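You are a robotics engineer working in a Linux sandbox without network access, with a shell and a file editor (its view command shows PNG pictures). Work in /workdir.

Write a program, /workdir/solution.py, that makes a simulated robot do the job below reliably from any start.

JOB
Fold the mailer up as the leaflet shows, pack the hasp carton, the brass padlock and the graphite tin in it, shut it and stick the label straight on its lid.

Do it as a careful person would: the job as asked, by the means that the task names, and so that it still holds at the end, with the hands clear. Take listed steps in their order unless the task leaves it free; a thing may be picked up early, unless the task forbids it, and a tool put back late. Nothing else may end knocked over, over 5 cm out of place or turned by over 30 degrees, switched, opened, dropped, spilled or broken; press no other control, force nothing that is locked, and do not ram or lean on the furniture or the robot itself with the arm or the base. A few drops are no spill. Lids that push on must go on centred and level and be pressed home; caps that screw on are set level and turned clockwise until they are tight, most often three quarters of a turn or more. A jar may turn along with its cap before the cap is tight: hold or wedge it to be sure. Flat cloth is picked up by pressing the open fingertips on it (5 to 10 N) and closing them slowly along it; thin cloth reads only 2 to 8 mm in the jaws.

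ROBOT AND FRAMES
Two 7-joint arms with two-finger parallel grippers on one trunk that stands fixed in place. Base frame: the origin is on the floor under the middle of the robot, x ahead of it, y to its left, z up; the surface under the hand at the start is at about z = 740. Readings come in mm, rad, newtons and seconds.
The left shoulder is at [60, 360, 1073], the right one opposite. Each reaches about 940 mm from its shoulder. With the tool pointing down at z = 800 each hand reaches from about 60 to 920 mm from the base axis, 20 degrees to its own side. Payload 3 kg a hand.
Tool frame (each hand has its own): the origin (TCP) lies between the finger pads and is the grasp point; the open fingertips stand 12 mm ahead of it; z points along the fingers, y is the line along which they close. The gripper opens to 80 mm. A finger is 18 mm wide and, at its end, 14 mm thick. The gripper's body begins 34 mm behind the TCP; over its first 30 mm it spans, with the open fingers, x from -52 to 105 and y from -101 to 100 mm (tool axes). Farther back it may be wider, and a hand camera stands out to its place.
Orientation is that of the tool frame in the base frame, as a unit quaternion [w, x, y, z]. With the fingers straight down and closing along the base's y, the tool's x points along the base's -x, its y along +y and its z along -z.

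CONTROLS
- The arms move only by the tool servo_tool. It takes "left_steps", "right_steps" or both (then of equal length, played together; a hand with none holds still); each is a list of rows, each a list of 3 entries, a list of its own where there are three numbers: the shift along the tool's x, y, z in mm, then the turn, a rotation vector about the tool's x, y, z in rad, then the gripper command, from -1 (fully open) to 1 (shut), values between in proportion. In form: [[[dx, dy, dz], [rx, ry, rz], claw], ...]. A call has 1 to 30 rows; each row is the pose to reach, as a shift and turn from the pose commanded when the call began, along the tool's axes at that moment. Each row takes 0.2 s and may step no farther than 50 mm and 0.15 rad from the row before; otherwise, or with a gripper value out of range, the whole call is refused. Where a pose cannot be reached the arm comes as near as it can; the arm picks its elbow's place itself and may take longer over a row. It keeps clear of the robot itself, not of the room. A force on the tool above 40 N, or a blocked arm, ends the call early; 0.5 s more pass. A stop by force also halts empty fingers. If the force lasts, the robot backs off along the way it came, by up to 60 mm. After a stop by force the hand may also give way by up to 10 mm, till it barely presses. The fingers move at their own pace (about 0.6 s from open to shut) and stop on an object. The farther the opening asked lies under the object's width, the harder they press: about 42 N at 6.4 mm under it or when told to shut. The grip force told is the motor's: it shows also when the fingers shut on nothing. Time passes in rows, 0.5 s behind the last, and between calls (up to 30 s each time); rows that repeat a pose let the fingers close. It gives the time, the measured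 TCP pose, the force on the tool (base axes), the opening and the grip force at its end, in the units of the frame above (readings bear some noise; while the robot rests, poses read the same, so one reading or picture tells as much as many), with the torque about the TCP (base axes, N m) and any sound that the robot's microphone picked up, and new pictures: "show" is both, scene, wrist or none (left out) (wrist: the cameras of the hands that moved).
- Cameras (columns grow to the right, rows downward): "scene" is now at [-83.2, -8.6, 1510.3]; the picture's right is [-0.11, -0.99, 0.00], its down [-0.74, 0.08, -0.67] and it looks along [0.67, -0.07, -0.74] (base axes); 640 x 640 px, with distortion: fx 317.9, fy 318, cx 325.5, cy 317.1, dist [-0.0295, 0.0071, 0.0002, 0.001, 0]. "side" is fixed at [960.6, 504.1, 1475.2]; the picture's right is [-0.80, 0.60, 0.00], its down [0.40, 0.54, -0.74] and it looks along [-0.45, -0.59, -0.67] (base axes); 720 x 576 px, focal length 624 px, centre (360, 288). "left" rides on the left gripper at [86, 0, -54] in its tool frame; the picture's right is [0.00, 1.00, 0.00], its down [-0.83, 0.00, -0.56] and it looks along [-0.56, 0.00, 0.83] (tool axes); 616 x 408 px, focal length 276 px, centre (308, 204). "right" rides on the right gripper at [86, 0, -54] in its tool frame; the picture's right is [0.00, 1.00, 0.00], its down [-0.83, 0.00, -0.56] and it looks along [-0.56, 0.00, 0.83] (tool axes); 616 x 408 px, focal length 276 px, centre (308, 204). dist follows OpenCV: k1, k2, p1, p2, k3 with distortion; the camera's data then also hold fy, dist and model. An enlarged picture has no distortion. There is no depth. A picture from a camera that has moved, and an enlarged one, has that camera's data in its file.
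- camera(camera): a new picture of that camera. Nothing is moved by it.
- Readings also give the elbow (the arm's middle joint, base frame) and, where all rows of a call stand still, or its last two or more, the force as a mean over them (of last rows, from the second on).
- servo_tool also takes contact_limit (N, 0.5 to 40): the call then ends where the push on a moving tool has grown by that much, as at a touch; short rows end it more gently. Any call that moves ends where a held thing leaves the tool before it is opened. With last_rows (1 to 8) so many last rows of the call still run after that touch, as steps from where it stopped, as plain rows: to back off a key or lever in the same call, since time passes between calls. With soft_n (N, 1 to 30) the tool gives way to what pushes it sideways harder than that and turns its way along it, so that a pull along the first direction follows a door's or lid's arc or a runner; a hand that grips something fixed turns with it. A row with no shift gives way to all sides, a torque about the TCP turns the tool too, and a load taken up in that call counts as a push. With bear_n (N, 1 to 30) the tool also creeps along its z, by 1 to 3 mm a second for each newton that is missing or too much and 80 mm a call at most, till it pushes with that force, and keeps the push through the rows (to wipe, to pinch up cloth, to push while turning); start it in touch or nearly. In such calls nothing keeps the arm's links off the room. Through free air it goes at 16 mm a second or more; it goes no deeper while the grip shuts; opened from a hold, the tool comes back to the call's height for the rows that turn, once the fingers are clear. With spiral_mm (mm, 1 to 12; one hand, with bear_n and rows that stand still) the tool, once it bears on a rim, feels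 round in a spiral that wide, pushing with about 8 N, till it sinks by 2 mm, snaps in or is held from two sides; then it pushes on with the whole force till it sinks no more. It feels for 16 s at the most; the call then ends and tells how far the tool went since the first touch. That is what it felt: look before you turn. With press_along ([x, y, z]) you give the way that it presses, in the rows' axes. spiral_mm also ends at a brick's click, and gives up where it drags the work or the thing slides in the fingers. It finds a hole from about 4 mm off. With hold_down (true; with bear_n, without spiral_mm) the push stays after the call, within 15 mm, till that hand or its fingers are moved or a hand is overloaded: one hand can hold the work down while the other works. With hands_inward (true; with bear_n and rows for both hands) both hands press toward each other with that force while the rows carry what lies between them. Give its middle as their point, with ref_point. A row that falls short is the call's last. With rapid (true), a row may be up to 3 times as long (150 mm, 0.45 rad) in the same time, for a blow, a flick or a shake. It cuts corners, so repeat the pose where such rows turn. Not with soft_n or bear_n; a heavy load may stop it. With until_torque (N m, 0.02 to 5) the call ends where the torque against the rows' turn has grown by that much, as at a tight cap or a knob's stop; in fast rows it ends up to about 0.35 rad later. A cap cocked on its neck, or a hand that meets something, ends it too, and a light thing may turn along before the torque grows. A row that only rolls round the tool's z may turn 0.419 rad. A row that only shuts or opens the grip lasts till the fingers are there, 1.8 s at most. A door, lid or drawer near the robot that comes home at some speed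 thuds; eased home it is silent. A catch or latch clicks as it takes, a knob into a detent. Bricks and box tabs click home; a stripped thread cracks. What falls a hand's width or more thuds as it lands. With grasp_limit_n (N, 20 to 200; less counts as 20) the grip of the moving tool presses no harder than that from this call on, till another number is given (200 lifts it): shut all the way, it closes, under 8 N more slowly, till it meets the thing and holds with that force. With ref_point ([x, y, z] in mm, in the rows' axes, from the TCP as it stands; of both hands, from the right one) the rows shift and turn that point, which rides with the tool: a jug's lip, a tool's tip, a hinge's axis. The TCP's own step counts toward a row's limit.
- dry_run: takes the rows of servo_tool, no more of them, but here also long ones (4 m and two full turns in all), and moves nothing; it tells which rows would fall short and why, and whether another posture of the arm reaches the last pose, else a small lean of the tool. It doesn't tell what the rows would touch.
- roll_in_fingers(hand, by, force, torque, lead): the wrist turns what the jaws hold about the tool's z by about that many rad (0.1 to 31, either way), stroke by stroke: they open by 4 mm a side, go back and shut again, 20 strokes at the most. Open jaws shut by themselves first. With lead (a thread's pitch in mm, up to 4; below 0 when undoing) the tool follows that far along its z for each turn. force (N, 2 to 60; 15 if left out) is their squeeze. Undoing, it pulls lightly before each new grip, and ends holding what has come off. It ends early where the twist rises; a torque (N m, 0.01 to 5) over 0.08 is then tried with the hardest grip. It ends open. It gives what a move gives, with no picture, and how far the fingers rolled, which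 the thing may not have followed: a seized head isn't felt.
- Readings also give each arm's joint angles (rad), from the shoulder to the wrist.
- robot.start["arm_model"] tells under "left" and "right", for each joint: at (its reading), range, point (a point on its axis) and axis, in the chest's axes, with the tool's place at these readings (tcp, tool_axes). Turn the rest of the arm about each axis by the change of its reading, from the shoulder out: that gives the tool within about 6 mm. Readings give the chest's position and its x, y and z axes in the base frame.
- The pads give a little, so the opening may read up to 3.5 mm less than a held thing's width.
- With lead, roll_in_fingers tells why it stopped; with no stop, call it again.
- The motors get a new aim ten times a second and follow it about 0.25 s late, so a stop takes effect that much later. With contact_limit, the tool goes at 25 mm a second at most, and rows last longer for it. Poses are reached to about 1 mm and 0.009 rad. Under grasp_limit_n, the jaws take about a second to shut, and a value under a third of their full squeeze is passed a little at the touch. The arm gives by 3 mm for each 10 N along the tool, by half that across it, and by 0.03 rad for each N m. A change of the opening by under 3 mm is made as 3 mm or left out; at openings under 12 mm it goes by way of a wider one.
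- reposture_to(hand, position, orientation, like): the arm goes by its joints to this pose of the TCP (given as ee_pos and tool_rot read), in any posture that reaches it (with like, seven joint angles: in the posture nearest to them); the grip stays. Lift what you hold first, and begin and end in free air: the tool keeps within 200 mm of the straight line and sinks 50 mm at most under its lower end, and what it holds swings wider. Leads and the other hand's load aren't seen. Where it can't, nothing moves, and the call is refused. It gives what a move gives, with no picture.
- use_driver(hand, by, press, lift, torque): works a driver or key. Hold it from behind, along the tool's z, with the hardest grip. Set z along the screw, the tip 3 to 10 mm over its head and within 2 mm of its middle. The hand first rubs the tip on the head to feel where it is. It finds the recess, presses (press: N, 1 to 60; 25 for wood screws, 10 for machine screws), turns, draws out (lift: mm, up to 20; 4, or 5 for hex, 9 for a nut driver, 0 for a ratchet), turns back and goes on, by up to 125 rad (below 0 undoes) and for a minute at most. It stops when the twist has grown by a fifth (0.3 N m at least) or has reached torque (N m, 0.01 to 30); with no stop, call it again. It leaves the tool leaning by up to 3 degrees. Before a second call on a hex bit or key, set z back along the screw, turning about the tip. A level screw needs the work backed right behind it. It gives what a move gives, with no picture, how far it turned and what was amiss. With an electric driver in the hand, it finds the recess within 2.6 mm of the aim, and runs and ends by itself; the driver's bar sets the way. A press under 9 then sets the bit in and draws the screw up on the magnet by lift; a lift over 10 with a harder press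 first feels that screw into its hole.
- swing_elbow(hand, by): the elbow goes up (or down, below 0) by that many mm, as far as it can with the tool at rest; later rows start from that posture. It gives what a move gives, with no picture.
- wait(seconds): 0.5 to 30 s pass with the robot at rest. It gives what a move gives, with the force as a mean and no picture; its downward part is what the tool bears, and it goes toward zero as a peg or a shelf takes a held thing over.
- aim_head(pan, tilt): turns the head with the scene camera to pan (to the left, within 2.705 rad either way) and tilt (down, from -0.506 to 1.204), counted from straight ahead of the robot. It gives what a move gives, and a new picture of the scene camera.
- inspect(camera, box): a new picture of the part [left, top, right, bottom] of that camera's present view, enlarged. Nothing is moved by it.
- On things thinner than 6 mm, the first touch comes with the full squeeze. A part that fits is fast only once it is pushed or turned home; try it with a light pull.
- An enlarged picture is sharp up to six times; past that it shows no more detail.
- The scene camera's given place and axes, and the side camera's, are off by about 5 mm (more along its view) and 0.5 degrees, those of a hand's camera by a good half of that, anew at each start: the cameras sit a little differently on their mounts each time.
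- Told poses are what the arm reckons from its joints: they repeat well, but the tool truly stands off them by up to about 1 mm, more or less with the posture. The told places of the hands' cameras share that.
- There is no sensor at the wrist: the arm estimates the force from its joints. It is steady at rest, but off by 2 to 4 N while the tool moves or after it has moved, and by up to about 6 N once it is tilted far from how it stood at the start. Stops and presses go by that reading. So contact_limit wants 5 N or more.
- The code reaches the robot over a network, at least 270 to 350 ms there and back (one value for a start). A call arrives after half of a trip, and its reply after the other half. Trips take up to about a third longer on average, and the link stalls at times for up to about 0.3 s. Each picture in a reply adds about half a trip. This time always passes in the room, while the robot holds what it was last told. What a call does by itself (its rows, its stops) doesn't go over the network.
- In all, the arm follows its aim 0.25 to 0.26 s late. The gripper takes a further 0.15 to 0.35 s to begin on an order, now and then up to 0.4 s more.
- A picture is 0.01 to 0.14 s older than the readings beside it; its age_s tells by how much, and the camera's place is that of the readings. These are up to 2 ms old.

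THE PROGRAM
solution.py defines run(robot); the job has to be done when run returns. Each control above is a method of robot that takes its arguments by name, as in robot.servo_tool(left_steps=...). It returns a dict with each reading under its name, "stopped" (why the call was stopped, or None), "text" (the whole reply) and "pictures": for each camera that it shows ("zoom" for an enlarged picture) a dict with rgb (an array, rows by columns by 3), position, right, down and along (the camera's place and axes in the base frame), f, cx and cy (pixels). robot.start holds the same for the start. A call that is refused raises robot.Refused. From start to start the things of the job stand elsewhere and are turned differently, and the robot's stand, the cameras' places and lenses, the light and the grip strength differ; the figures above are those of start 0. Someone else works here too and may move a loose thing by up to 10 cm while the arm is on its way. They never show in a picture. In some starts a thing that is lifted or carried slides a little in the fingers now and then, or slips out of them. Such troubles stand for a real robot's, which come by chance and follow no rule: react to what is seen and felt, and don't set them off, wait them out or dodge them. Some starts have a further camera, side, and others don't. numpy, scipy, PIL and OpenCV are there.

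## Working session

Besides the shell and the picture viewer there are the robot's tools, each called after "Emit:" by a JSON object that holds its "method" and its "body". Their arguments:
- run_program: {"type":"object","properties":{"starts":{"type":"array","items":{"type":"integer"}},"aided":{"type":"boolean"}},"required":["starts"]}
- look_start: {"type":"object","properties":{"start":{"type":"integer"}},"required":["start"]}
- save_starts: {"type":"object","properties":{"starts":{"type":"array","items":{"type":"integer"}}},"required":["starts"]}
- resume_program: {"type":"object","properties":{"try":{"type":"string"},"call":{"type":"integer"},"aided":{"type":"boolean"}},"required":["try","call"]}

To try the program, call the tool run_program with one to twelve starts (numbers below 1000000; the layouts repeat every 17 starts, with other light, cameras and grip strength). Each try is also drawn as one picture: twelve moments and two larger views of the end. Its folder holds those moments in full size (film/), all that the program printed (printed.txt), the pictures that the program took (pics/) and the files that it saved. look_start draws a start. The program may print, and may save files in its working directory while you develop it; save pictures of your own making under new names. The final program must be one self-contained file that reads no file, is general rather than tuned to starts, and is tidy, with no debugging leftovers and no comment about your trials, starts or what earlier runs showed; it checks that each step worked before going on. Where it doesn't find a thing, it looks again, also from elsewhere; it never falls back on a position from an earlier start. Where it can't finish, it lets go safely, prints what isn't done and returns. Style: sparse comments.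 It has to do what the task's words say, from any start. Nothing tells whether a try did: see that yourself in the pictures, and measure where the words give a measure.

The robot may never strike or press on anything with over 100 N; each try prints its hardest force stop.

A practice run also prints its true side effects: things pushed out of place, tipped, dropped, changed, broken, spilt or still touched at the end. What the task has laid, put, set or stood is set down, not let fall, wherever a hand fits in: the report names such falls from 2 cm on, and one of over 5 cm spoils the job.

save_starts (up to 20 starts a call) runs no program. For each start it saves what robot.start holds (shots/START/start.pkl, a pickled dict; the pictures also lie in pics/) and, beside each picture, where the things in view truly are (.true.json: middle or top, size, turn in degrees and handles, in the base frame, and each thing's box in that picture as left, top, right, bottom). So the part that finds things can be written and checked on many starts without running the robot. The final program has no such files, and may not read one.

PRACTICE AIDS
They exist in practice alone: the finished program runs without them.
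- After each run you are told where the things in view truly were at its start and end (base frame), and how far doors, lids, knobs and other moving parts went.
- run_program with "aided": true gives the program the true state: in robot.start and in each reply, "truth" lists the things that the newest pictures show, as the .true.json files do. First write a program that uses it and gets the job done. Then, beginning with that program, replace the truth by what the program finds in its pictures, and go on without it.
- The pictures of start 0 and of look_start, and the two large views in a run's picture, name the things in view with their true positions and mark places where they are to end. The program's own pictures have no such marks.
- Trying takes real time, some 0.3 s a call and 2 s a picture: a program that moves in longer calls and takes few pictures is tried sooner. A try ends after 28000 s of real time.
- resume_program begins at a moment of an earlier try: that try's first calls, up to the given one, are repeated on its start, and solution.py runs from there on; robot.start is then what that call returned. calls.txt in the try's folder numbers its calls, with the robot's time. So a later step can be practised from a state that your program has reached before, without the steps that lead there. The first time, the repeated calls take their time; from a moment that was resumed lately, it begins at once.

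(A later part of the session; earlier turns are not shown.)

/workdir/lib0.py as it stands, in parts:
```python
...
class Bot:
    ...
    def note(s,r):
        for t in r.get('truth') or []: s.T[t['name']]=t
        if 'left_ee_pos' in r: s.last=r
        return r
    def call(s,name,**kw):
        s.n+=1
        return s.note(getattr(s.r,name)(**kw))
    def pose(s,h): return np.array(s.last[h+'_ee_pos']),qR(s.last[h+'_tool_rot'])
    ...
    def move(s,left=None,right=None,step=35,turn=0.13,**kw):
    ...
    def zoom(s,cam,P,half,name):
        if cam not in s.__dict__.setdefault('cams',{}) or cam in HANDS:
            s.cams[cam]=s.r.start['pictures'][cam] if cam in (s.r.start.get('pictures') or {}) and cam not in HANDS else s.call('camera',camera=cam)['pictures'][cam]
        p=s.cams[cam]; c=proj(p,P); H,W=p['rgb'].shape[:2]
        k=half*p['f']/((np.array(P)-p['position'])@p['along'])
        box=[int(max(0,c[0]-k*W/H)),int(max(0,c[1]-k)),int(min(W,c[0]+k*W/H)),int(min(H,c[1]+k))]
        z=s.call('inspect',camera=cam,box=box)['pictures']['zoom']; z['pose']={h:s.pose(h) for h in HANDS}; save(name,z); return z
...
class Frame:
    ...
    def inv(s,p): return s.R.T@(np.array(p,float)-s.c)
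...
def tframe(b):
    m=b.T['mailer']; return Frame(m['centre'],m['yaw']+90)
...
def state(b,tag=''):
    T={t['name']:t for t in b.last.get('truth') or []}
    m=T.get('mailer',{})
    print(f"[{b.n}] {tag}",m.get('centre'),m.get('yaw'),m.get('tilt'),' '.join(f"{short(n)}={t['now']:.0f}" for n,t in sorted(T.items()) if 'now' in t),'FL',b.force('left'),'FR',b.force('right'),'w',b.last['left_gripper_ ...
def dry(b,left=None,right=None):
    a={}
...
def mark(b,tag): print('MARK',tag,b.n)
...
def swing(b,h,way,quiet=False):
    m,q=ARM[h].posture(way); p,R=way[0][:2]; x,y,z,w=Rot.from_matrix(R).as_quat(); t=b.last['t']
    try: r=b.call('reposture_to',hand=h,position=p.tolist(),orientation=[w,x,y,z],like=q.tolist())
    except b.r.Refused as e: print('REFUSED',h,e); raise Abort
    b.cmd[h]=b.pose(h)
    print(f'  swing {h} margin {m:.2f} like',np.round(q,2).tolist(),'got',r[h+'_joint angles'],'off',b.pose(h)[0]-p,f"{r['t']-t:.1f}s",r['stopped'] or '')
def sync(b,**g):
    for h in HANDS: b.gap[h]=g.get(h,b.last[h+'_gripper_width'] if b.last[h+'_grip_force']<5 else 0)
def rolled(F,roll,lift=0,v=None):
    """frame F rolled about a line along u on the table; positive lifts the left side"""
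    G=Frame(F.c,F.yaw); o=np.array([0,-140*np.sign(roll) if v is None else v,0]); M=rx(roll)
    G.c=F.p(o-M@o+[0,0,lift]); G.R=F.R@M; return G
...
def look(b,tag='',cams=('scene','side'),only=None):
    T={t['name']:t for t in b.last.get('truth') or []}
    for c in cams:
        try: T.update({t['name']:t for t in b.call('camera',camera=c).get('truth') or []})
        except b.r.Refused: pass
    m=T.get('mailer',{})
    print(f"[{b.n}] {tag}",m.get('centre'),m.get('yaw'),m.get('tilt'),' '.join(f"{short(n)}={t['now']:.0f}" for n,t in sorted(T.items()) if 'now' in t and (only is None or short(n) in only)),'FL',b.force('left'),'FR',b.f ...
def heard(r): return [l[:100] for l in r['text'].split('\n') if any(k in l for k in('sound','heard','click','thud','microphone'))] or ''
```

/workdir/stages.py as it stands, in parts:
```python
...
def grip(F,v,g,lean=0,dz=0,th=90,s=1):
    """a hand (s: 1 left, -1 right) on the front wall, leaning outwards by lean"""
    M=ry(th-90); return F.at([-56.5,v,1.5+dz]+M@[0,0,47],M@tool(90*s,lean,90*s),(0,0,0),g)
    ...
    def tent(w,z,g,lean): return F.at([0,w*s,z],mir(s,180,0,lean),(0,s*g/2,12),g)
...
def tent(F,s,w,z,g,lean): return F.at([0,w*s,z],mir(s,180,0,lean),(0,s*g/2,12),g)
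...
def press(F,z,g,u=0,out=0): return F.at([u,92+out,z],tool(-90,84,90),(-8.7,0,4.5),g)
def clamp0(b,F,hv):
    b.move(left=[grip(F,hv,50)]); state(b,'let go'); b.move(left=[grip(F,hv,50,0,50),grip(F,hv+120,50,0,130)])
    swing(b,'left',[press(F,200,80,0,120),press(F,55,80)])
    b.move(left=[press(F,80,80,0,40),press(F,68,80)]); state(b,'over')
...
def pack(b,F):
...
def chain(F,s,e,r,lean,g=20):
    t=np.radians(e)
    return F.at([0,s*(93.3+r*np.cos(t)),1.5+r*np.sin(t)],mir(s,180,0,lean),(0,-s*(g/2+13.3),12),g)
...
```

```bash
cd /workdir
cat >> stages.py <<'E'
RAISE=((38,135,28),(42,110,30),(54,102,32),(66,100,35),(80,100,35),(92,100,35))
def side2(b,F,s,hv):
    h,o=('left','right') if s>0 else ('right','left')
    under=lambda roll,e,r,lean:chain(rolled(F,roll*s),s,e,r,lean)
    hold=lambda roll:grip(rolled(F,roll*s),-s*hv,0,s=-s)
    b.move(**{h:[under(26,40,190,40),under(26,15,170,55),under(26,-12,150,60),under(26,-9,116,60)]}); state(b,'under')
    ks=np.array([(26,-9,116,60),(24,10,112,58),(21,30,108,54),(18,50,102,48),(14,65,100,42),(8,80,100,38),(0,94,100,35)],float)
    w=[a+(c-a)*t for a,c in zip(ks,ks[1:]) for t in(1/3,2/3,1)]
    b.move(**{h:[under(*k) for k in w],o:[hold(k[0]) for k in w]},step=49); state(b,'up')
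def relax(b,F):
    b.call('wait',seconds=2)
    b.move(right=[chain(F,-1,*k) for k in RAISE[::-1][1:]]); look(b,'relaxed',('side',))
def roof2(b,F,s):
    h='left' if s>0 else 'right'
    for w in([chain(F,s,105,97,35,35),tent(F,s,105,49.5,50,35)],[tent(F,s,96,47,50,35)],[tent(F,s,95.5,42,50,20)],[tent(F,s,95.5,34,42,8)]):
        b.move(**{h:w},step=6,turn=0.06); state(b,'roof')
def lock3(b,F,s):
    h='left' if s>0 else 'right'; N='L' if s>0 else 'R'; K=['BW','FW']+[N+k for k in('OW','WT','IW')]
    def lk(t,r): print(heard(r),F.inv(b.pose(h)[0])); look(b,t,('side',),K)
    for k in((95.5,30,30,0),(95.5,28,20,0),(95,26,10,0)):
        r=b.move(**{h:[tent(F,s,*k)]*3},step=5,turn=0.06); lk(f'tent{k}',r)
    p,R,_=tent(F,s,95,26,10,0); r=b.move(**{h:[(p,R,0)]*3}); lk('shut',r); print([k for k in r if 'hear' in k or 'sound' in k])
    r=b.move(**{h:[(p,R,30)]*3}); lk('open',r)
E
cat > solution.py <<'E'
import sys; sys.path.insert(0,'/workdir')
from stages import *
@dev
def run(b):
    sync(b); F=Frame([501,-84],0); hv=72
    side2(b,F,-1,hv); relax(b,F); F=tframe(b); clamp0(b,F,hv); F=tframe(b)
    b.move(left=[press(F,z,g,u) for z,g,u in((59,80,3),(57.5,72,2),(56,63,1),(54.5,54,0),(53,50,0)) for i in(0,1,2)],step=4); look(b,'clamp',('side',)); F=tframe(b)
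    b.move(right=[chain(F,-1,*k) for k in RAISE],step=15); state(b,'raised')
    roof2(b,F,-1); lock3(b,F,-1); mark(b,'lock')
    if b.T['mailer right wall top']['now']<75: return
    F=tframe(b); b.move(right=[tent(F,-1,105,80,30,0),grip(F,-72,40,0,50,s=-1),grip(F,-72,40,s=-1)]); b.move(right=[grip(F,-72,0,s=-1)]); state(b,'held')
    b.move(left=[press(F,80,50),press(F,100,50,0,50),press(F,220,50,0,120)])
    swing(b,'left',[chain(rolled(F,26),1,40,190,40),chain(rolled(F,26),1,-9,116,60),tent(F,1,95.5,24,10,0)])
    b.move(right=[grip(rolled(F,r),-72,0,s=-1) for r in(6,13,20,26)]); side2(b,F,1,72); roof2(b,F,1); lock3(b,F,1); mark(b,'lockL')
    b.move(right=[grip(F,-72,30,s=-1)]*2); b.move(right=[grip(F,-72,30,0,50,s=-1),grip(F,-250,30,0,150,s=-1)],left=[tent(F,1,105,90,30,0),tent(F,1,200,200,30,0)]); state(b,'tray'); mark(b,'tray')
    b.zoom('scene',F.p([0,0,30]),130,'t2')
    if b.T['mailer left wall top']['now']<75: return
    pack(b,tframe(b)); mark(b,'packed'); b.move(left=[tent(F,1,200,200,30,0)]); b.zoom('scene',F.p([0,0,30]),130,'t3')
E
```

```text
(no output)
```

Emit:
{"method": "resume_program", "body": {"try": "040_start16", "call": 68, "aided": true}}

```text
start 16: the program ran to its end; ended at 226 s after 27 calls; force stops 1, the hardest at 45 N; side effects: lo box left front ear is still touched; lo box left back ear is still touched; lo box right inner is still touched; picture: runs/043_start16/film.png
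truly, at the start (base frame, mm): mailer middle [541.0, -78.0, 741.0], turned -81.0 degrees; hasp carton middle [680.0, 253.0, 757.0], turned -69.0 degrees; mailer inside top [545.0, -78.0, 743.0], turned -81.0 degrees; brass padlock middle [613.0, 232.0, 757.0], turned 12.0 degrees; graphite tin middle [749.0, 275.0, 757.0], turned -72.0 degrees; label middle [675.0, -374.0, 816.0], turned -122.0 degrees; mailer right back ear middle [641.0, -179.0, 741.0], turned to 0.0 degrees (shut 90.0, open 0.0); mailer right lid wing middle [725.0, -155.0, 741.0], turned to 0.0 degrees (shut 90.0, open 0.0); mailer right wall top middle [564.0, -231.0, 741.0], turned to 0.0 degrees (shut 90.0, open 0.0); mailer right outer wall middle [559.0, -199.0, 741.0], turned to -0.0 degrees (shut 90.0, open 0.0); mailer right inner wall middle [569.0, -263.0, 741.0], turned to 0.0 degrees (shut 90.0, open 0.0); mailer back wall middle [625.0, -65.0, 741.0], turned to -0.0 degrees (shut 90.0, open 0.0); label feeder middle [725.0, -405.0, 777.0], turned -122.0 degrees; order board middle [680.0, 253.0, 744.0], turned -72.0 degrees; mailer lid middle [708.0, -53.0, 741.0], turned to -0.0 degrees (shut 90.0, open 0.0); mailer right front ear middle [475.0, -204.0, 741.0], turned to -0.0 degrees (shut 90.0, open 0.0)
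truly, at the end (base frame, mm): mailer middle [493.0, -86.0, 741.0], turned -90.0 degrees; hasp carton middle [680.0, 253.0, 757.0], turned -69.0 degrees; mailer inside top [497.0, -86.0, 743.0], turned -90.0 degrees; graphite tin middle [749.0, 275.0, 757.0], turned -72.0 degrees; label middle [675.0, -374.0, 816.0], turned -122.0 degrees; mailer left back ear middle [525.0, 8.0, 770.0], turned to 79.8 degrees (shut 90.0, open 0.0); mailer left front ear middle [460.0, 7.0, 770.0], turned to 82.6 degrees (shut 90.0, open 0.0); mailer right front ear middle [460.0, -177.0, 770.0], turned to 87.4 degrees (shut 90.0, open 0.0); mailer right inner wall middle [493.0, -191.0, 795.0], turned to 57.5 degrees (shut 90.0, open 0.0); mailer left outer wall middle [492.0, 36.0, 742.0], turned to 0.7 degrees (shut 90.0, open 0.0); mailer front wall middle [435.0, -86.0, 770.0], turned to 88.1 degrees (shut 90.0, open 0.0); mailer left wall top middle [492.0, 69.0, 742.0], turned to 1.2 degrees (shut 90.0, open 0.0); mailer left lid wing middle [569.0, 17.0, 852.0], turned to -0.6 degrees (shut 90.0, open 0.0); mailer right outer wall middle [493.0, -200.0, 762.0], turned to 44.1 degrees (shut 90.0, open 0.0); mailer right wall top middle [493.0, -220.0, 785.0], turned to 64.2 degrees (shut 90.0, open 0.0); mailer right back ear middle [525.0, -178.0, 770.0], turned to 85.4 degrees (shut 90.0, open 0.0)
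truly, parts that move: mailer right back ear turns from 90 (shut) to 0 (open) degrees: 0 at the start, 0 to 90 on the way, 85.4 at the end; mailer right lid wing turns from 90 (shut) to 0 (open) degrees: 0 at the start, 0 to 0.3 on the way, 0.3 at the end; mailer right wall top turns from 90 (shut) to 0 (open) degrees: 0 at the start, 0 to 99.5 on the way, 64.2 at the end; mailer right outer wall turns from 90 (shut) to 0 (open) degrees: -0 at the start, -0 to 90.4 on the way, 44.1 at the end; mailer right inner wall turns from 90 (shut) to 0 (open) degrees: 0 at the start, 0 to 72.1 on the way, 57.5 at the end; mailer back wall turns from 90 (shut) to 0 (open) degrees: -0 at the start, -0 to 89.5 on the way, 89.5 at the end; mailer lid turns from 90 (shut) to 0 (open) degrees: -0 at the start, -19.1 to -0 on the way, -19.1 at the end; mailer right front ear turns from 90 (shut) to 0 (open) degrees: -0 at the start, -0 to 90.1 on the way, 87.4 at the end
```

```bash
cd /workdir; ./lg | cut -c1-200
```

```text
[1] under [502, -70, 800] -90 26 BW=73 FW=87 LBE=84 LFE=85 LIW=6 LOW=12 LWT=6 RBE=81 RFE=86 RIW=1 RWT=7 FL [ 0.7 0.3 -0.5] FR [-0.3 -0.7 1.1] w 2.6 19.5 t176 
[2] up [502, -84, 742] -90 0 BW=72 FW=90 LBE=84 LFE=85 LIW=1 LOW=1 LWT=1 RBE=89 RFE=89 RIW=6 ROW=88 RWT=12 FL [1.7 1.3 0.4] FR [-0.1 -0.4 0.4] w 2.6 19.5 t181 
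[5] relaxed [502, -84, 742] -90 0 BW=72 FW=90 LBE=84 LFE=85 LIW=1 LOW=1 LWT=1 RBE=81 RFE=86 RIW=1 ROW=46 RWT=7 FL [0.1 0.8 1.2] FR [-0.6 -0.5 0.9] w 2.6 19.5
[6] let go [493, -84, 741] -90 0 BW=72 FW=79 LBE=84 LFE=85 LIW=1 LOW=1 LWT=1 RBE=81 RFE=85 RIW=1 ROW=45 RWT=7 FL [ 0.2 0.2 -0.7] FR [-0.6 -0.5 0.7] w 49.8 19.5 t188 
 swing left margin 0.61 like [-0.27, 0.28, 0.36, 2.43, 1.55, 1.36, 0.46] got [-0.26, 0.278, 0.342, 2.423, 1.543, 1.367, 0.463] off [-0.1 -0.2 -0.3] 3.1s 
[9] over [493, -84, 741] -90 0 BW=72 FW=79 LBE=84 LFE=85 LIW=1 LLW=-1 LOW=1 LWT=1 L=-19 RIW=1 ROW=45 RWT=7 FL [ 2.6 -0.6 3. ] FR [ 0.2 -0.1 0.2] w 79.9 19.5 t196 
[11] clamp [493, -84, 741] -90 0 BW=89 FW=88 LBE=83 LFE=84 LIW=1 LLW=-1 LOW=1 LWT=1 L=-19 RIW=1 ROW=44 RWT=7 FL [4.1 0.7 9.6] FR [ 0.5 -0.2 0.3] w 49.8 19.5
[12] raised [493, -84, 742] -90 0 LBE=84 LFE=84 LIW=1 LLW=-1 LOW=1 LWT=1 RBE=89 RFE=89 RIW=3 ROW=88 RWT=10 FL [ 2.4 0.4 10.1] FR [ 0.4 -1.9 0.4] w 49.8 19.5 t203 
[13] roof [493, -84, 742] -90 0 LBE=87 LFE=87 LIW=1 LLW=-1 LOW=1 LWT=1 RBE=90 RFE=90 RIW=13 ROW=90 RWT=47 FL [ 2.5 -1. 10.1] FR [ 0.6 -3.7 3. ] w 49.8 49.5 t206 
[14] roof [493, -84, 741] -90 0 BW=89 LBE=87 LFE=87 LLW=-1 LOW=1 LWT=1 RBE=90 RFE=90 RIW=12 ROW=90 RWT=58 FL [ 2.3 -0.8 10. ] FR [ 0.5 -1.8 2.2] w 49.8 49.5 t207 
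[15] roof [493, -84, 741] -90 0 BW=89 LBE=86 LFE=87 LLW=-1 LOW=1 LWT=1 RBE=90 RFE=90 RIW=11 ROW=90 RWT=83 FL [ 2.3 -1.1 9.8] FR [-0.7 -0.8 1.6] w 49.8 49.5 t208 
[16] roof [493, -83, 741] -90 0 BW=89 LBE=87 LFE=88 LLW=-1 LOW=1 LWT=1 RBE=90 RFE=90 RIW=21 ROW=90 RWT=100 FL [ 2.2 -0.3 10.3] FR [0.1 0.1 2.9] w 49.8 41.6 t210 
 [ 1.6 -80.2 42.8]
[18] tent(95.5, 30, 30, 0) [493, -82, 741] -90 0 BW=89 RIW=48 ROW=90 RWT=99 FL [ 2. 0.8 10.2] FR [0.4 3. 2.5] w 49.8 29.7
 [ 1.3 -83.9 41.7]
[20] tent(95.5, 28, 20, 0) [493, -83, 741] -90 0 BW=89 RIW=60 ROW=90 RWT=99 FL [ 2.9 -0.9 9.5] FR [-0.1 6.5 4.8] w 49.8 20.5
 [ 1.4 -87.8 41.6]
[22] tent(95, 26, 10, 0) [493, -85, 741] -90 0 BW=89 RIW=71 ROW=89 RWT=92 FL [ 3.7 -1.9 9.5] FR [-0.6 5.3 7.9] w 49.8 18.2
 [ 1.4 -88. 41.6]
[24] shut [493, -85, 741] -90 0 BW=89 RIW=72 ROW=89 RWT=91 FL [ 3.7 -1.8 9.4] FR [-2.7 5.4 8.9] w 49.8 18.2
[]
 [ 1. -88.3 42.9]
[26] open [493, -85, 741] -90 0 BW=90 RIW=70 ROW=88 RWT=83 FL [ 2.2 -0.8 10.2] FR [-1.1 0.5 0.8] w 49.8 30.4
MARK lock 26
 stopped: stopped in row 17 (right hand): the force on the tool passed its limit at 45 N (the readings are from after th
[27] ABORT [493, -86, 741] -90 0 FW=88 LBE=80 LFE=83 LIW=1 LLW=-1 LOW=1 LWT=1 RBE=86 RFE=88 RIW=58 ROW=44 RWT=64 FL [3.7 0.1 4.4] FR [-0.4 -1.5 0.5] w 50.2 40.3 t226 
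total calls: 95 225.8 s servo_tool
```

```bash
cd /workdir; python - <<'E'
s=open('lib0.py').read()
s=s.replace("        if 'left_ee_pos' in r: s.last=r\n","        if 'left_ee_pos' in r: s.last=r\n        for l in r['text'].split('\\n'):\n            if l.startswith('heard'): s.clicks=getattr(s,'clicks',0)+l.count('click'); print('  ',l)\n")
s=s.replace(""",[l for l in b.last['text'].split('\\n') if 'sound' in l or 'heard' in l] or '')""",")")
open('lib0.py','w').write(s)
E
cat >> stages.py <<'E'
def lock3(b,F,s):
    h='left' if s>0 else 'right'; N='L' if s>0 else 'R'; K=['BW','FW']+[N+k for k in('OW','WT','IW')]; b.clicks=0
    def lk(t): print(F.inv(b.pose(h)[0])); look(b,t,('side',),K)
    for k in((95.5,27,32,0),(97,26,24,-10),(98,26,18,-12),(98,27,14,-10),(96,26,10,-4)):
        b.move(**{h:[tent(F,s,*k)]*3},step=5,turn=0.06); lk(f'tent{k}')
    if b.clicks<2:
        p,R,_=tent(F,s,95,26,10,0); b.move(**{h:[(p,R,0)]*3}); lk('shut')
    b.move(**{h:[tent(F,s,100,26,24,0)]*3}); lk('open')
    return b.clicks
E
python - <<'E'
s=open('/workdir/solution.py').read()
s=s.replace("if b.T['mailer right wall top']['now']<75: return","if not b.clicks: return").replace("if b.T['mailer left wall top']['now']<75: return","if not b.clicks: return")
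open('/workdir/solution.py','w').write(s)
E
```

```text
(no output)
```

Emit:
{"method": "resume_program", "body": {"try": "040_start16", "call": 68, "aided": true}}

```text
start 16: the program ran to its end; ended at 273 s after 57 calls; force stops 0; side effects: none; picture: runs/044_start16/film.png
truly, at the start (base frame, mm): mailer middle [541.0, -78.0, 741.0], turned -81.0 degrees; hasp carton middle [680.0, 253.0, 757.0], turned -69.0 degrees; mailer inside top [545.0, -78.0, 743.0], turned -81.0 degrees; brass padlock middle [613.0, 232.0, 757.0], turned 12.0 degrees; graphite tin middle [749.0, 275.0, 757.0], turned -72.0 degrees; label middle [675.0, -374.0, 816.0], turned -122.0 degrees; mailer right back ear middle [641.0, -179.0, 741.0], turned to 0.0 degrees (shut 90.0, open 0.0); mailer right lid wing middle [725.0, -155.0, 741.0], turned to 0.0 degrees (shut 90.0, open 0.0); mailer right wall top middle [564.0, -231.0, 741.0], turned to 0.0 degrees (shut 90.0, open 0.0); mailer right outer wall middle [559.0, -199.0, 741.0], turned to -0.0 degrees (shut 90.0, open 0.0); mailer right inner wall middle [569.0, -263.0, 741.0], turned to 0.0 degrees (shut 90.0, open 0.0); mailer back wall middle [625.0, -65.0, 741.0], turned to -0.0 degrees (shut 90.0, open 0.0); label feeder middle [725.0, -405.0, 777.0], turned -122.0 degrees; order board middle [680.0, 253.0, 744.0], turned -72.0 degrees; mailer lid middle [708.0, -53.0, 741.0], turned to -0.0 degrees (shut 90.0, open 0.0); mailer right front ear middle [475.0, -204.0, 741.0], turned to -0.0 degrees (shut 90.0, open 0.0)
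truly, at the end (base frame, mm): mailer middle [494.0, -88.0, 741.0], turned -90.0 degrees; hasp carton middle [680.0, 253.0, 757.0], turned -69.0 degrees; mailer inside top [498.0, -88.0, 743.0], turned -90.0 degrees; brass padlock middle [613.0, 232.0, 757.0], turned 12.0 degrees; graphite tin middle [749.0, 275.0, 757.0], turned -72.0 degrees; label middle [675.0, -374.0, 816.0], turned -122.0 degrees; mailer left lid wing middle [568.0, 15.0, 852.0], turned to -0.5 degrees (shut 90.0, open 0.0); mailer left inner wall middle [494.0, 98.0, 743.0], turned to 0.5 degrees (shut 90.0, open 0.0); mailer left front ear middle [462.0, 4.0, 769.0], turned to 84.3 degrees (shut 90.0, open 0.0); mailer left back ear middle [525.0, 4.0, 769.0], turned to 84.3 degrees (shut 90.0, open 0.0); mailer right lid wing middle [568.0, -192.0, 853.0], turned to 0.3 degrees (shut 90.0, open 0.0); mailer left wall top middle [494.0, 66.0, 742.0], turned to 0.5 degrees (shut 90.0, open 0.0); mailer right wall top middle [494.0, -179.0, 800.0], turned to 78.2 degrees (shut 90.0, open 0.0); mailer tuck flap middle [593.0, -88.0, 928.0], turned to -0.0 degrees (shut 90.0, open 0.0); mailer left outer wall middle [494.0, 34.0, 742.0], turned to 0.5 degrees (shut 90.0, open 0.0); mailer lid middle [568.0, -88.0, 852.0], turned to -18.3 degrees (shut 90.0, open 0.0)
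truly, parts that move: mailer right back ear turns from 90 (shut) to 0 (open) degrees: 0 at the start, 0 to 90.1 on the way, 89.5 at the end; mailer right lid wing turns from 90 (shut) to 0 (open) degrees: 0 at the start, 0 to 0.3 on the way, 0.3 at the end; mailer right wall top turns from 90 (shut) to 0 (open) degrees: 0 at the start, 0 to 99.5 on the way, 78.2 at the end; mailer right outer wall turns from 90 (shut) to 0 (open) degrees: -0 at the start, -0 to 90.4 on the way, 89.6 at the end; mailer right inner wall turns from 90 (shut) to 0 (open) degrees: 0 at the start, 0 to 101.4 on the way, 100.9 at the end; mailer back wall turns from 90 (shut) to 0 (open) degrees: -0 at the start, -0 to 91.3 on the way, 90.6 at the end; mailer lid turns from 90 (shut) to 0 (open) degrees: -0 at the start, -19.9 to -0 on the way, -18.3 at the end; mailer right front ear turns from 90 (shut) to 0 (open) degrees: -0 at the start, -0 to 90.6 on the way, 89.5 at the end
```

```bash
cd /workdir; ./lg | cut -c1-180 | tail -n +4
```

```text
[6] let go [493, -84, 741] -90 0 BW=71 FW=79 LBE=84 LFE=85 LIW=1 LOW=1 LWT=1 RBE=81 RFE=85 RIW=1 ROW=45 RWT=7 FL [ 0.2 -0.3 0.9] FR [-0.3 -0.6 -0.2] w 49.8 19.5 t189
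 swing left margin 0.61 like [-0.27, 0.28, 0.36, 2.43, 1.55, 1.36, 0.46] got [-0.248, 0.271, 0.332, 2.426, 1.55, 1.365, 0.459] off [ 0.1 -0.1 0.7] 3.2s 
[9] over [493, -84, 741] -90 0 BW=71 FW=79 LBE=84 LFE=85 LIW=1 LLW=-1 LOW=1 LWT=1 L=-19 RIW=1 ROW=45 RWT=7 FL [ 2.6 -1.3 1.3] FR [-0.3 -0.3 -0.1] w 79.9 19.5 t196
[11] clamp [492, -84, 741] -90 0 BW=90 FW=90 LBE=84 LFE=84 LIW=1 LLW=-1 LOW=1 LWT=1 L=-19 RIW=1 ROW=44 RWT=7 FL [ 1.4 1.2 11.2] FR [-0.3 -0.3 -0.4] w 49.8 19.5
[12] raised [492, -84, 741] -90 0 LBE=84 LFE=84 LIW=1 LLW=-1 LOW=1 LWT=1 RBE=89 RFE=89 RIW=3 ROW=88 RWT=9 FL [ 3.2 -0.2 10.5] FR [-0.4 -1.8 -0.5] w 49.8 19.5 t205
[13] roof [492, -84, 741] -90 0 LBE=87 LFE=87 LIW=1 LLW=-1 LOW=1 LWT=1 RBE=90 RFE=90 RIW=12 ROW=90 RWT=49 FL [ 2.9 -1.5 11.5] FR [ 0.2 -3.2 1. ] w 49.8 49.5 t207
[14] roof [492, -84, 741] -90 0 BW=90 LBE=87 LFE=87 LLW=-1 LOW=1 LWT=1 RBE=90 RFE=90 RIW=11 ROW=90 RWT=58 FL [ 3.2 -1.5 11.4] FR [-0.3 -1.7 2.1] w 49.8 49.5 t208
[15] roof [492, -84, 741] -90 0 BW=90 LBE=87 LFE=87 LLW=-1 LOW=1 LWT=1 RBE=90 RFE=90 RIW=11 ROW=90 RWT=83 FL [ 2.9 -0.7 12.2] FR [ 0.2 -2.2 1.4] w 49.8 49.5 t210
[16] roof [492, -83, 741] -90 0 BW=90 LBE=88 LFE=88 LLW=-1 LOW=1 LWT=1 RBE=90 RFE=90 RIW=20 ROW=90 RWT=100 FL [ 2.8 -0.6 11.9] FR [-0.2 1.1 2.9] w 49.8 41.6 t212
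[ 1.3 -79.8 39.6]
[18] tent(95.5, 27, 32, 0) [492, -83, 741] -90 0 BW=91 RIW=48 ROW=90 RWT=99 FL [ 3. -1.3 10.9] FR [-0.7 1.2 2.1] w 49.8 31.7
[ 1.4 -82.2 38.9]
[20] tent(97, 26, 24, -10) [492, -83, 741] -90 0 BW=91 RIW=60 ROW=90 RWT=98 FL [ 2.5 -1. 10.8] FR [-2.5 2.6 7.2] w 49.8 25.7
[ 2.3 -86.8 39.9]
[22] tent(98, 26, 18, -12) [493, -85, 741] -90 0 BW=91 RIW=93 ROW=90 RWT=76 FL [ 2.8 -0.8 10. ] FR [-1.7 -0.1 10.6] w 49.8 19.8
 heard: click, click
 stopped: stopped in row 3 (right hand): the held thing left the tool; the commanded pose is now the measured one
[ 1.2 -90. 38.9]
[24] tent(98, 27, 14, -10) [493, -84, 741] -90 0 RIW=100 ROW=90 RWT=80 FL [ 2.9 -0.6 4.7] FR [-0.6 0.5 -0.2] w 49.8 12.5
 stopped: stopped in row 4 (right hand): the held thing left the tool; the commanded pose is now the measured one
[ 0.4 -89.6 39.2]
[26] tent(96, 26, 10, -4) [492, -84, 742] -90 0 RIW=101 ROW=90 RWT=79 FL [2.1 0.8 3.3] FR [-1.5 0.1 0.7] w 50.2 9.2
[ 0. -87.9 37. ]
[28] open [492, -83, 741] -90 0 BW=91 RIW=101 ROW=90 RWT=78 FL [ 2.3 -0.1 2.5] FR [-0.5 -0.1 -0.1] w 50.2 24.4
MARK lock 28
[30] held [492, -83, 742] -90 0 FW=90 LBE=83 LFE=84 LLW=-1 LWT=1 RBE=90 RFE=90 RIW=101 ROW=90 RWT=78 FL [ 2. -0.6 3.1] FR [-1. 0.6 -0.4] w 50.2 2.6 t232
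 swing left margin 0.58 like [0.38, -0.11, 0.13, 2.36, 0.32, 0.79, 0.3] got [0.3, -0.106, 0.209, 2.356, 0.335, 0.794, 0.284] off [ 0.1 -0.3 0.2] 2.8s 
[34] under [491, -113, 752] -90 1 BW=91 FW=90 RBE=90 RFE=90 RIW=101 ROW=90 RWT=78 FL [ 2.3 0.3 -0.8] FR [ 0. 0.9 -0.2] w 20.1 2.6 t241
[35] up [494, -90, 742] -90 0 FW=90 LBE=83 LFE=84 RBE=90 RFE=90 RIW=101 ROW=90 RWT=78 FL [ 1.7 -1.5 0.1] FR [ -1.7 -11.4 29.9] w 20.1 2.6 t245
[36] roof [494, -90, 742] -90 0 FW=90 LBE=83 LFE=84 RBE=90 RFE=90 RIW=101 ROW=90 RWT=78 FL [ 2.4 -0.3 0. ] FR [ -1.6 -10.4 31.2] w 50.2 2.6 t247
[37] roof [494, -90, 742] -90 0 FW=90 LBE=83 LFE=84 RBE=90 RFE=90 RIW=101 ROW=90 RWT=78 FL [ 1.8 0.7 -0.4] FR [-1.4 -9.7 29.4] w 50.2 2.6 t249
[38] roof [494, -89, 742] -90 0 FW=90 LBE=83 LFE=84 RBE=90 RFE=90 RIW=101 ROW=90 RWT=78 FL [ 1.3 -0.1 -0.4] FR [-1.3 -8.9 29. ] w 50.2 2.6 t250
[39] roof [494, -89, 742] -90 0 FW=90 LBE=83 LFE=84 RBE=90 RFE=90 RIW=101 ROW=90 RWT=78 FL [ 1.3 -0.7 -1.7] FR [-1.9 -8.4 29.8] w 41.9 2.6 t253
[ 0.1 81.1 38.5]
[41] tent(95.5, 27, 32, 0) [494, -89, 742] -90 0 BW=91 FW=90 FL [ 1.4 -0.3 -0.5] FR [-0.7 -8. 30. ] w 32 2.6
[-0.2 84.5 35.1]
[43] tent(97, 26, 24, -10) [494, -89, 742] -90 0 BW=91 FW=90 FL [ 1.6 0.3 -1.2] FR [-0.3 -6.9 28.9] w 24.1 2.6
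[ 0. 88.8 35.8]
[45] tent(98, 26, 18, -12) [494, -89, 742] -90 0 BW=91 FW=90 FL [-0.1 -0.2 -1. ] FR [-0.3 -6.6 28.4] w 18.2 2.6
[ 0.1 90.7 37.1]
[47] tent(98, 27, 14, -10) [494, -89, 742] -90 0 BW=91 FW=90 FL [ 0.8 -0.2 -0.1] FR [-0.2 -5.8 27.4] w 13.9 2.6
[-0.4 91.1 37.2]
[49] tent(96, 26, 10, -4) [494, -89, 742] -90 0 FW=90 FL [ 1. -1.4 0. ] FR [-0.1 -5.5 27.3] w 9.9 2.6
[-0.3 90.6 37.8]
[51] shut [494, -88, 742] -90 0 FW=90 FL [-2. -2.8 1. ] FR [-0.3 -4.4 25.6] w 3 2.6
[-0.7 89.3 38.1]
[53] open [494, -88, 742] -90 0 FW=90 FL [ 1.6 -0.1 -1.3] FR [-1. -4.6 26.5] w 23.8 2.6
MARK lockL 53
[55] tray [494, -88, 741] -90 0 LBE=84 LFE=84 L=-18 RFE=90 ROW=90 RWT=78 FL [0.3 1.1 0.1] FR [-0.6 0.2 -0.7] w 30 29.4 t272
MARK tray 55
total calls: 125 273.2 s inspect
```

```bash
cd /workdir; ls runs/044_start16/ runs/044_start16/film; sed -n 95,104p runs/044_start16/calls.txt | cut -c1-150; cat runs/044_start16/printed.txt | head
```

```text
runs/044_start16/:
calls.txt
film
film.png
log.txt
pics
printed.txt
solution.py
t2.pkl
t2.png

runs/044_start16/film:
00_171s.png
01_181s.png
02_191s.png
03_191s.png
04_205s.png
05_216s.png
06_230s.png
07_245s.png
08_259s.png
09_259s.png
10_273s.png
11_273s.png
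95 225.5 s servo_tool
96 225.8 s camera
97 230.2 s servo_tool
98 231.8 s servo_tool
99 234.0 s servo_tool
100 236.8 s reposture_to
101 238.4 s servo_tool
102 240.8 s servo_tool
103 245.4 s servo_tool
104 247.4 s servo_tool
```

View /workdir/runs/044_start16/film.png

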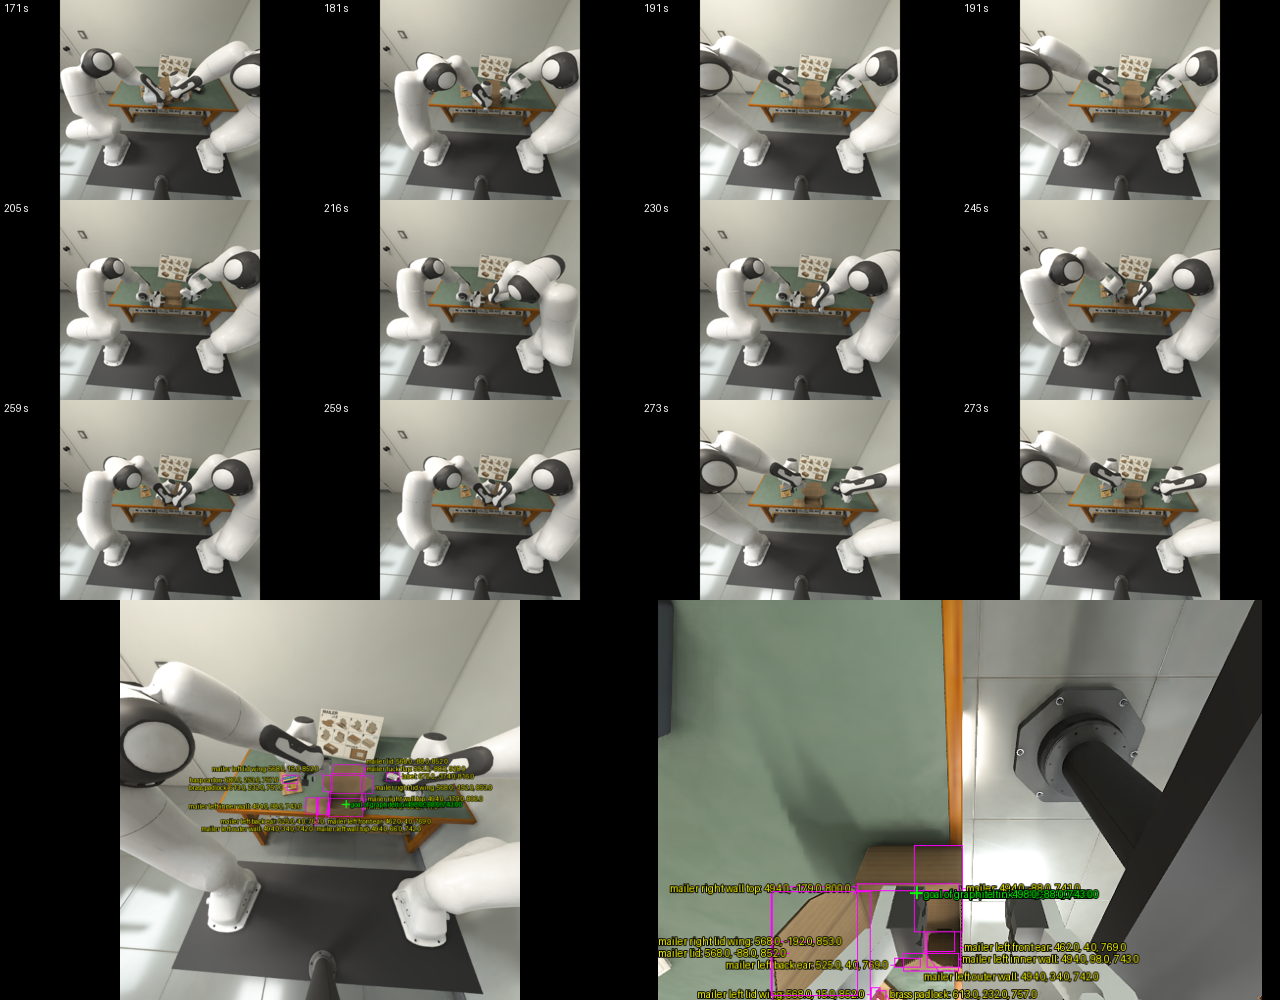

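```bash
cd /workdir
cat >> stages.py <<'E'
def lift(b,s,hv):
    """the hand opposite side s holds the front wall at hv and rolls; returns the flat frame"""
    o='right' if s>0 else 'left'; F=tframe(b)
    for i in range(3):
        b.move(**{o:[grip(rolled(F,r*s),hv,0,s=-s) for r in(6,13,20,26)]}); look(b,'rolled',('scene',))
        if b.T['mailer']['tilt']>20: return F
        b.move(**{o:[grip(rolled(F,r*s),hv,0,s=-s) for r in(20,13,6,0)]},contact_limit=6); p,R=b.pose(o)
        b.move(**{o:[(p,R,30)]*3}); b.move(**{o:[(p+[0,0,40],R,40)]}); look(b,'slipped',('scene',)); F=tframe(b)
        b.move(**{o:[grip(F,hv,40,0,30,s=-s),grip(F,hv,40,s=-s)]}); b.move(**{o:[grip(F,hv,0,s=-s)]})
    raise Abort
def lock3(b,F,s):
    h='left' if s>0 else 'right'; b.clicks=0
    for k in((95.5,27,32,0),(97,26,24,-10),(98,26,18,-12),(98,27,14,-10),(96,26,10,-4)):
        b.move(**{h:[tent(F,s,*k)]*3},step=5,turn=0.06); state(b,f'tent{k}')
        if b.clicks>1: break
    if b.clicks<2:
        p,R,_=tent(F,s,95,26,10,0); b.move(**{h:[(p,R,0)]*3}); state(b,'shut')
    b.move(**{h:[tent(F,s,100,26,24,0)]*3}); state(b,'open')
E
python - <<'E'
s=open('/workdir/solution.py').read()
s=s.replace("b.move(right=[grip(rolled(F,r),-72,0,s=-1) for r in(6,13,20,26)]); side2","F=lift(b,1,-72); side2")
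open('/workdir/solution.py','w').write(s)
E
```

```text
(no output)
```

Emit:
{"method": "resume_program", "body": {"try": "040_start16", "call": 68, "aided": true}}

```text
start 16: the program ran to its end; ended at 223 s after 23 calls; force stops 0; side effects: lo box left front ear is still touched; lo box left back ear is still touched; picture: runs/045_start16/film.png
truly, at the start (base frame, mm): mailer middle [541.0, -78.0, 741.0], turned -81.0 degrees; hasp carton middle [680.0, 253.0, 757.0], turned -69.0 degrees; mailer inside top [545.0, -78.0, 743.0], turned -81.0 degrees; brass padlock middle [613.0, 232.0, 757.0], turned 12.0 degrees; graphite tin middle [749.0, 275.0, 757.0], turned -72.0 degrees; label middle [675.0, -374.0, 816.0], turned -122.0 degrees; mailer right back ear middle [641.0, -179.0, 741.0], turned to 0.0 degrees (shut 90.0, open 0.0); mailer right lid wing middle [725.0, -155.0, 741.0], turned to 0.0 degrees (shut 90.0, open 0.0); mailer right wall top middle [564.0, -231.0, 741.0], turned to 0.0 degrees (shut 90.0, open 0.0); mailer right outer wall middle [559.0, -199.0, 741.0], turned to -0.0 degrees (shut 90.0, open 0.0); mailer right inner wall middle [569.0, -263.0, 741.0], turned to 0.0 degrees (shut 90.0, open 0.0); mailer back wall middle [625.0, -65.0, 741.0], turned to -0.0 degrees (shut 90.0, open 0.0); label feeder middle [725.0, -405.0, 777.0], turned -122.0 degrees; order board middle [680.0, 253.0, 744.0], turned -72.0 degrees; mailer lid middle [708.0, -53.0, 741.0], turned to -0.0 degrees (shut 90.0, open 0.0); mailer right front ear middle [475.0, -204.0, 741.0], turned to -0.0 degrees (shut 90.0, open 0.0)
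truly, at the end (base frame, mm): mailer middle [489.0, -85.0, 741.0], turned -90.0 degrees; hasp carton middle [680.0, 253.0, 757.0], turned -69.0 degrees; mailer inside top [493.0, -85.0, 743.0], turned -90.0 degrees; brass padlock middle [613.0, 232.0, 757.0], turned 12.0 degrees; label middle [675.0, -374.0, 816.0], turned -122.0 degrees; mailer right inner wall middle [489.0, -171.0, 772.0], turned to 101.6 degrees (shut 90.0, open 0.0); mailer right outer wall middle [489.0, -178.0, 771.0], turned to 89.7 degrees (shut 90.0, open 0.0); mailer right wall top middle [489.0, -175.0, 800.0], turned to 77.5 degrees (shut 90.0, open 0.0); mailer right back ear middle [520.0, -175.0, 769.0], turned to 89.5 degrees (shut 90.0, open 0.0); mailer right front ear middle [457.0, -175.0, 770.0], turned to 89.5 degrees (shut 90.0, open 0.0); mailer left back ear middle [520.0, 8.0, 769.0], turned to 84.3 degrees (shut 90.0, open 0.0); mailer left front ear middle [457.0, 7.0, 770.0], turned to 85.5 degrees (shut 90.0, open 0.0); mailer left outer wall middle [489.0, 38.0, 742.0], turned to 0.5 degrees (shut 90.0, open 0.0); mailer left wall top middle [489.0, 70.0, 742.0], turned to 1.1 degrees (shut 90.0, open 0.0); mailer left lid wing middle [563.0, 19.0, 852.0], turned to -0.6 degrees (shut 90.0, open 0.0); mailer back wall middle [545.0, -85.0, 771.0], turned to 90.7 degrees (shut 90.0, open 0.0)
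truly, parts that move: mailer right back ear turns from 90 (shut) to 0 (open) degrees: 0 at the start, 0 to 90 on the way, 89.5 at the end; mailer right lid wing turns from 90 (shut) to 0 (open) degrees: 0 at the start, 0 to 0.3 on the way, 0.3 at the end; mailer right wall top turns from 90 (shut) to 0 (open) degrees: 0 at the start, 0 to 99.3 on the way, 77.5 at the end; mailer right outer wall turns from 90 (shut) to 0 (open) degrees: -0 at the start, -0 to 90.4 on the way, 89.7 at the end; mailer right inner wall turns from 90 (shut) to 0 (open) degrees: 0 at the start, 0 to 109 on the way, 101.6 at the end; mailer back wall turns from 90 (shut) to 0 (open) degrees: -0 at the start, -0 to 91.3 on the way, 90.7 at the end; mailer lid turns from 90 (shut) to 0 (open) degrees: -0 at the start, -19.1 to -0 on the way, -19.1 at the end; mailer right front ear turns from 90 (shut) to 0 (open) degrees: -0 at the start, -0 to 90 on the way, 89.5 at the end
```

```bash
cd /workdir; ./lg | cut -c1-180 | tail -n +12
```

```text
[16] roof [489, -85, 741] -90 0 BW=91 LBE=88 LFE=87 LLW=-1 LOW=1 LWT=1 RBE=90 RFE=90 RIW=20 ROW=90 RWT=99 FL [ 2.6 0.3 10.7] FR [ 0. -0.2 2.8] w 49.8 42.6 t210
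[17] tent(95.5, 27, 32, 0) [489, -84, 741] -90 0 BW=91 LBE=89 LFE=88 LLW=-1 LOW=1 LWT=1 RBE=90 RFE=90 RIW=48 ROW=90 RWT=99 FL [ 2.8 0.5 10.5] FR [-0.9 1.3 1.3] w 50.2 33.3 t212
[18] tent(97, 26, 24, -10) [489, -84, 741] -90 0 BW=91 LBE=89 LFE=88 LLW=-1 LOW=1 LWT=1 RBE=90 RFE=90 RIW=60 ROW=90 RWT=99 FL [ 3.3 0.1 10.1] FR [-3.8 3.1 6.7] w 49.8 25.7 t214
[19] tent(98, 26, 18, -12) [490, -85, 741] -90 0 BW=91 LBE=87 LFE=86 LLW=-1 LOW=1 LWT=1 RBE=90 RFE=90 RIW=94 ROW=90 RWT=75 FL [ 5. -1.9 9.3] FR [-0.7 0.2 8. ] w 50.2 19.5 t216
 stopped: stopped in row 3 (right hand): the held thing left the tool; the commanded pose is now the measured one
[20] tent(98, 27, 14, -10) [489, -85, 741] -90 0 BW=91 LBE=87 LFE=86 LLW=-1 LWT=1 RBE=90 RFE=90 RIW=109 ROW=90 RWT=70 FL [ 2.5 -0.5 3.8] FR [-0.9 -0.1 0. ] w 50.2 14.9 t218
[21] tent(96, 26, 10, -4) [489, -85, 742] -90 0 BW=91 LBE=84 LFE=85 LLW=-1 LWT=1 RBE=90 RFE=90 RIW=103 ROW=90 RWT=78 FL [ 1.9 -1. 4.8] FR [-0.3 0. -0.8] w 50.2 10.6 t220
[22] shut [489, -85, 742] -90 0 BW=91 LBE=84 LFE=86 LLW=-1 LWT=1 RBE=90 RFE=90 RIW=105 ROW=90 RWT=75 FL [ 1.8 -0.3 5.2] FR [-0.6 0.7 -0.4] w 50.2 9.2 t222
[23] open [489, -85, 741] -90 0 BW=91 LBE=84 LFE=86 LLW=-1 LWT=1 RBE=90 RFE=90 RIW=102 ROW=90 RWT=77 FL [ 1.8 -0.6 4.9] FR [-1. 0.4 0. ] w 50.2 24.4 t223
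MARK lock 23
total calls: 91 223.0 s servo_tool
```

```bash
cd /workdir; cat >> stages.py <<'E'
def lock3(b,F,s):
    h='left' if s>0 else 'right'; b.clicks=0
    for k in((95.5,27,32,0),(97,26,24,-10),(98,26,18,-12),(98,27,14,-10),(95.5,22,11,0)):
        b.move(**{h:[tent(F,s,*k)]*3},step=5,turn=0.06); state(b,f'tent{k}')
    b.move(**{h:[tent(F,s,95.5,8,11,0)]},step=3,contact_limit=14); state(b,'palm'); print(F.inv(b.pose(h)[0]))
    b.move(**{h:[tent(F,s,96,22,11,0),tent(F,s,100,26,24,0),tent(F,s,100,26,24,0)]}); state(b,'open')
E
sed -i 's/if not b.clicks: return/if b.T[f"mailer {N} inner wall"]["now"]<85: return/' solution.py; sed -i "0,/{N}/s//right/; s/{N}/left/" solution.py; grep -n "inner wall" solution.py
```

```text
10:    if b.T[f"mailer right inner wall"]["now"]<85: return
17:    if b.T[f"mailer left inner wall"]["now"]<85: return
```

Emit:
{"method": "resume_program", "body": {"try": "040_start16", "call": 68, "aided": true}}

```text
start 16: the program ran to its end; ended at 317 s after 68 calls; force stops 0; side effects: lo padlock on the floor; lo graphite is still touched; lo padlock was dropped, not set down; picture: runs/046_start16/film.png
truly, at the start (base frame, mm): mailer middle [541.0, -78.0, 741.0], turned -81.0 degrees; hasp carton middle [680.0, 253.0, 757.0], turned -69.0 degrees; mailer inside top [545.0, -78.0, 743.0], turned -81.0 degrees; brass padlock middle [613.0, 232.0, 757.0], turned 12.0 degrees; graphite tin middle [749.0, 275.0, 757.0], turned -72.0 degrees; label middle [675.0, -374.0, 816.0], turned -122.0 degrees; mailer right back ear middle [641.0, -179.0, 741.0], turned to 0.0 degrees (shut 90.0, open 0.0); mailer right lid wing middle [725.0, -155.0, 741.0], turned to 0.0 degrees (shut 90.0, open 0.0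); mailer right wall top middle [564.0, -231.0, 741.0], turned to 0.0 degrees (shut 90.0, open 0.0); mailer right outer wall middle [559.0, -199.0, 741.0], turned to -0.0 degrees (shut 90.0, open 0.0); mailer right inner wall middle [569.0, -263.0, 741.0], turned to 0.0 degrees (shut 90.0, open 0.0); mailer back wall middle [625.0, -65.0, 741.0], turned to -0.0 degrees (shut 90.0, open 0.0); label feeder middle [725.0, -405.0, 777.0], turned -122.0 degrees; order board middle [680.0, 253.0, 744.0], turned -72.0 degrees; mailer lid middle [708.0, -53.0, 741.0], turned to -0.0 degrees (shut 90.0, open 0.0); mailer right front ear middle [475.0, -204.0, 741.0], turned to -0.0 degrees (shut 90.0, open 0.0)
truly, at the end (base frame, mm): mailer middle [280.0, -255.0, 80.0], turned -85.0 degrees; hasp carton middle [504.0, -132.0, 748.0], turned 0.0 degrees; mailer inside top [276.0, -255.0, 83.0], turned -85.0 degrees; brass padlock middle [338.0, -316.0, 20.0], turned -79.0 degrees; graphite tin middle [363.0, -182.0, 892.0], turned -6.0 degrees; label middle [675.0, -374.0, 816.0], turned -122.0 degrees; label feeder middle [725.0, -405.0, 777.0], turned -122.0 degrees
truly, parts that move: mailer right back ear turns from 90 (shut) to 0 (open) degrees: 0 at the start, 0 to 90 on the way, 89.5 at the end; mailer right lid wing turns from 90 (shut) to 0 (open) degrees: 0 at the start, 0 to 0.3 on the way, 0.3 at the end; mailer right wall top turns from 90 (shut) to 0 (open) degrees: 0 at the start, 0 to 99.4 on the way, 88.9 at the end; mailer right outer wall turns from 90 (shut) to 0 (open) degrees: -0 at the start, -0 to 90.4 on the way, 89.5 at the end; mailer right inner wall turns from 90 (shut) to 0 (open) degrees: 0 at the start, 0 to 109.4 on the way, 90.4 at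 the end; mailer back wall turns from 90 (shut) to 0 (open) degrees: -0 at the start, -0 to 89 on the way, 88.9 at the end; mailer lid turns from 90 (shut) to 0 (open) degrees: -0 at the start, -19 to -0 on the way, -18.8 at the end; mailer right front ear turns from 90 (shut) to 0 (open) degrees: -0 at the start, -0 to 90.3 on the way, 89.5 at the end
```

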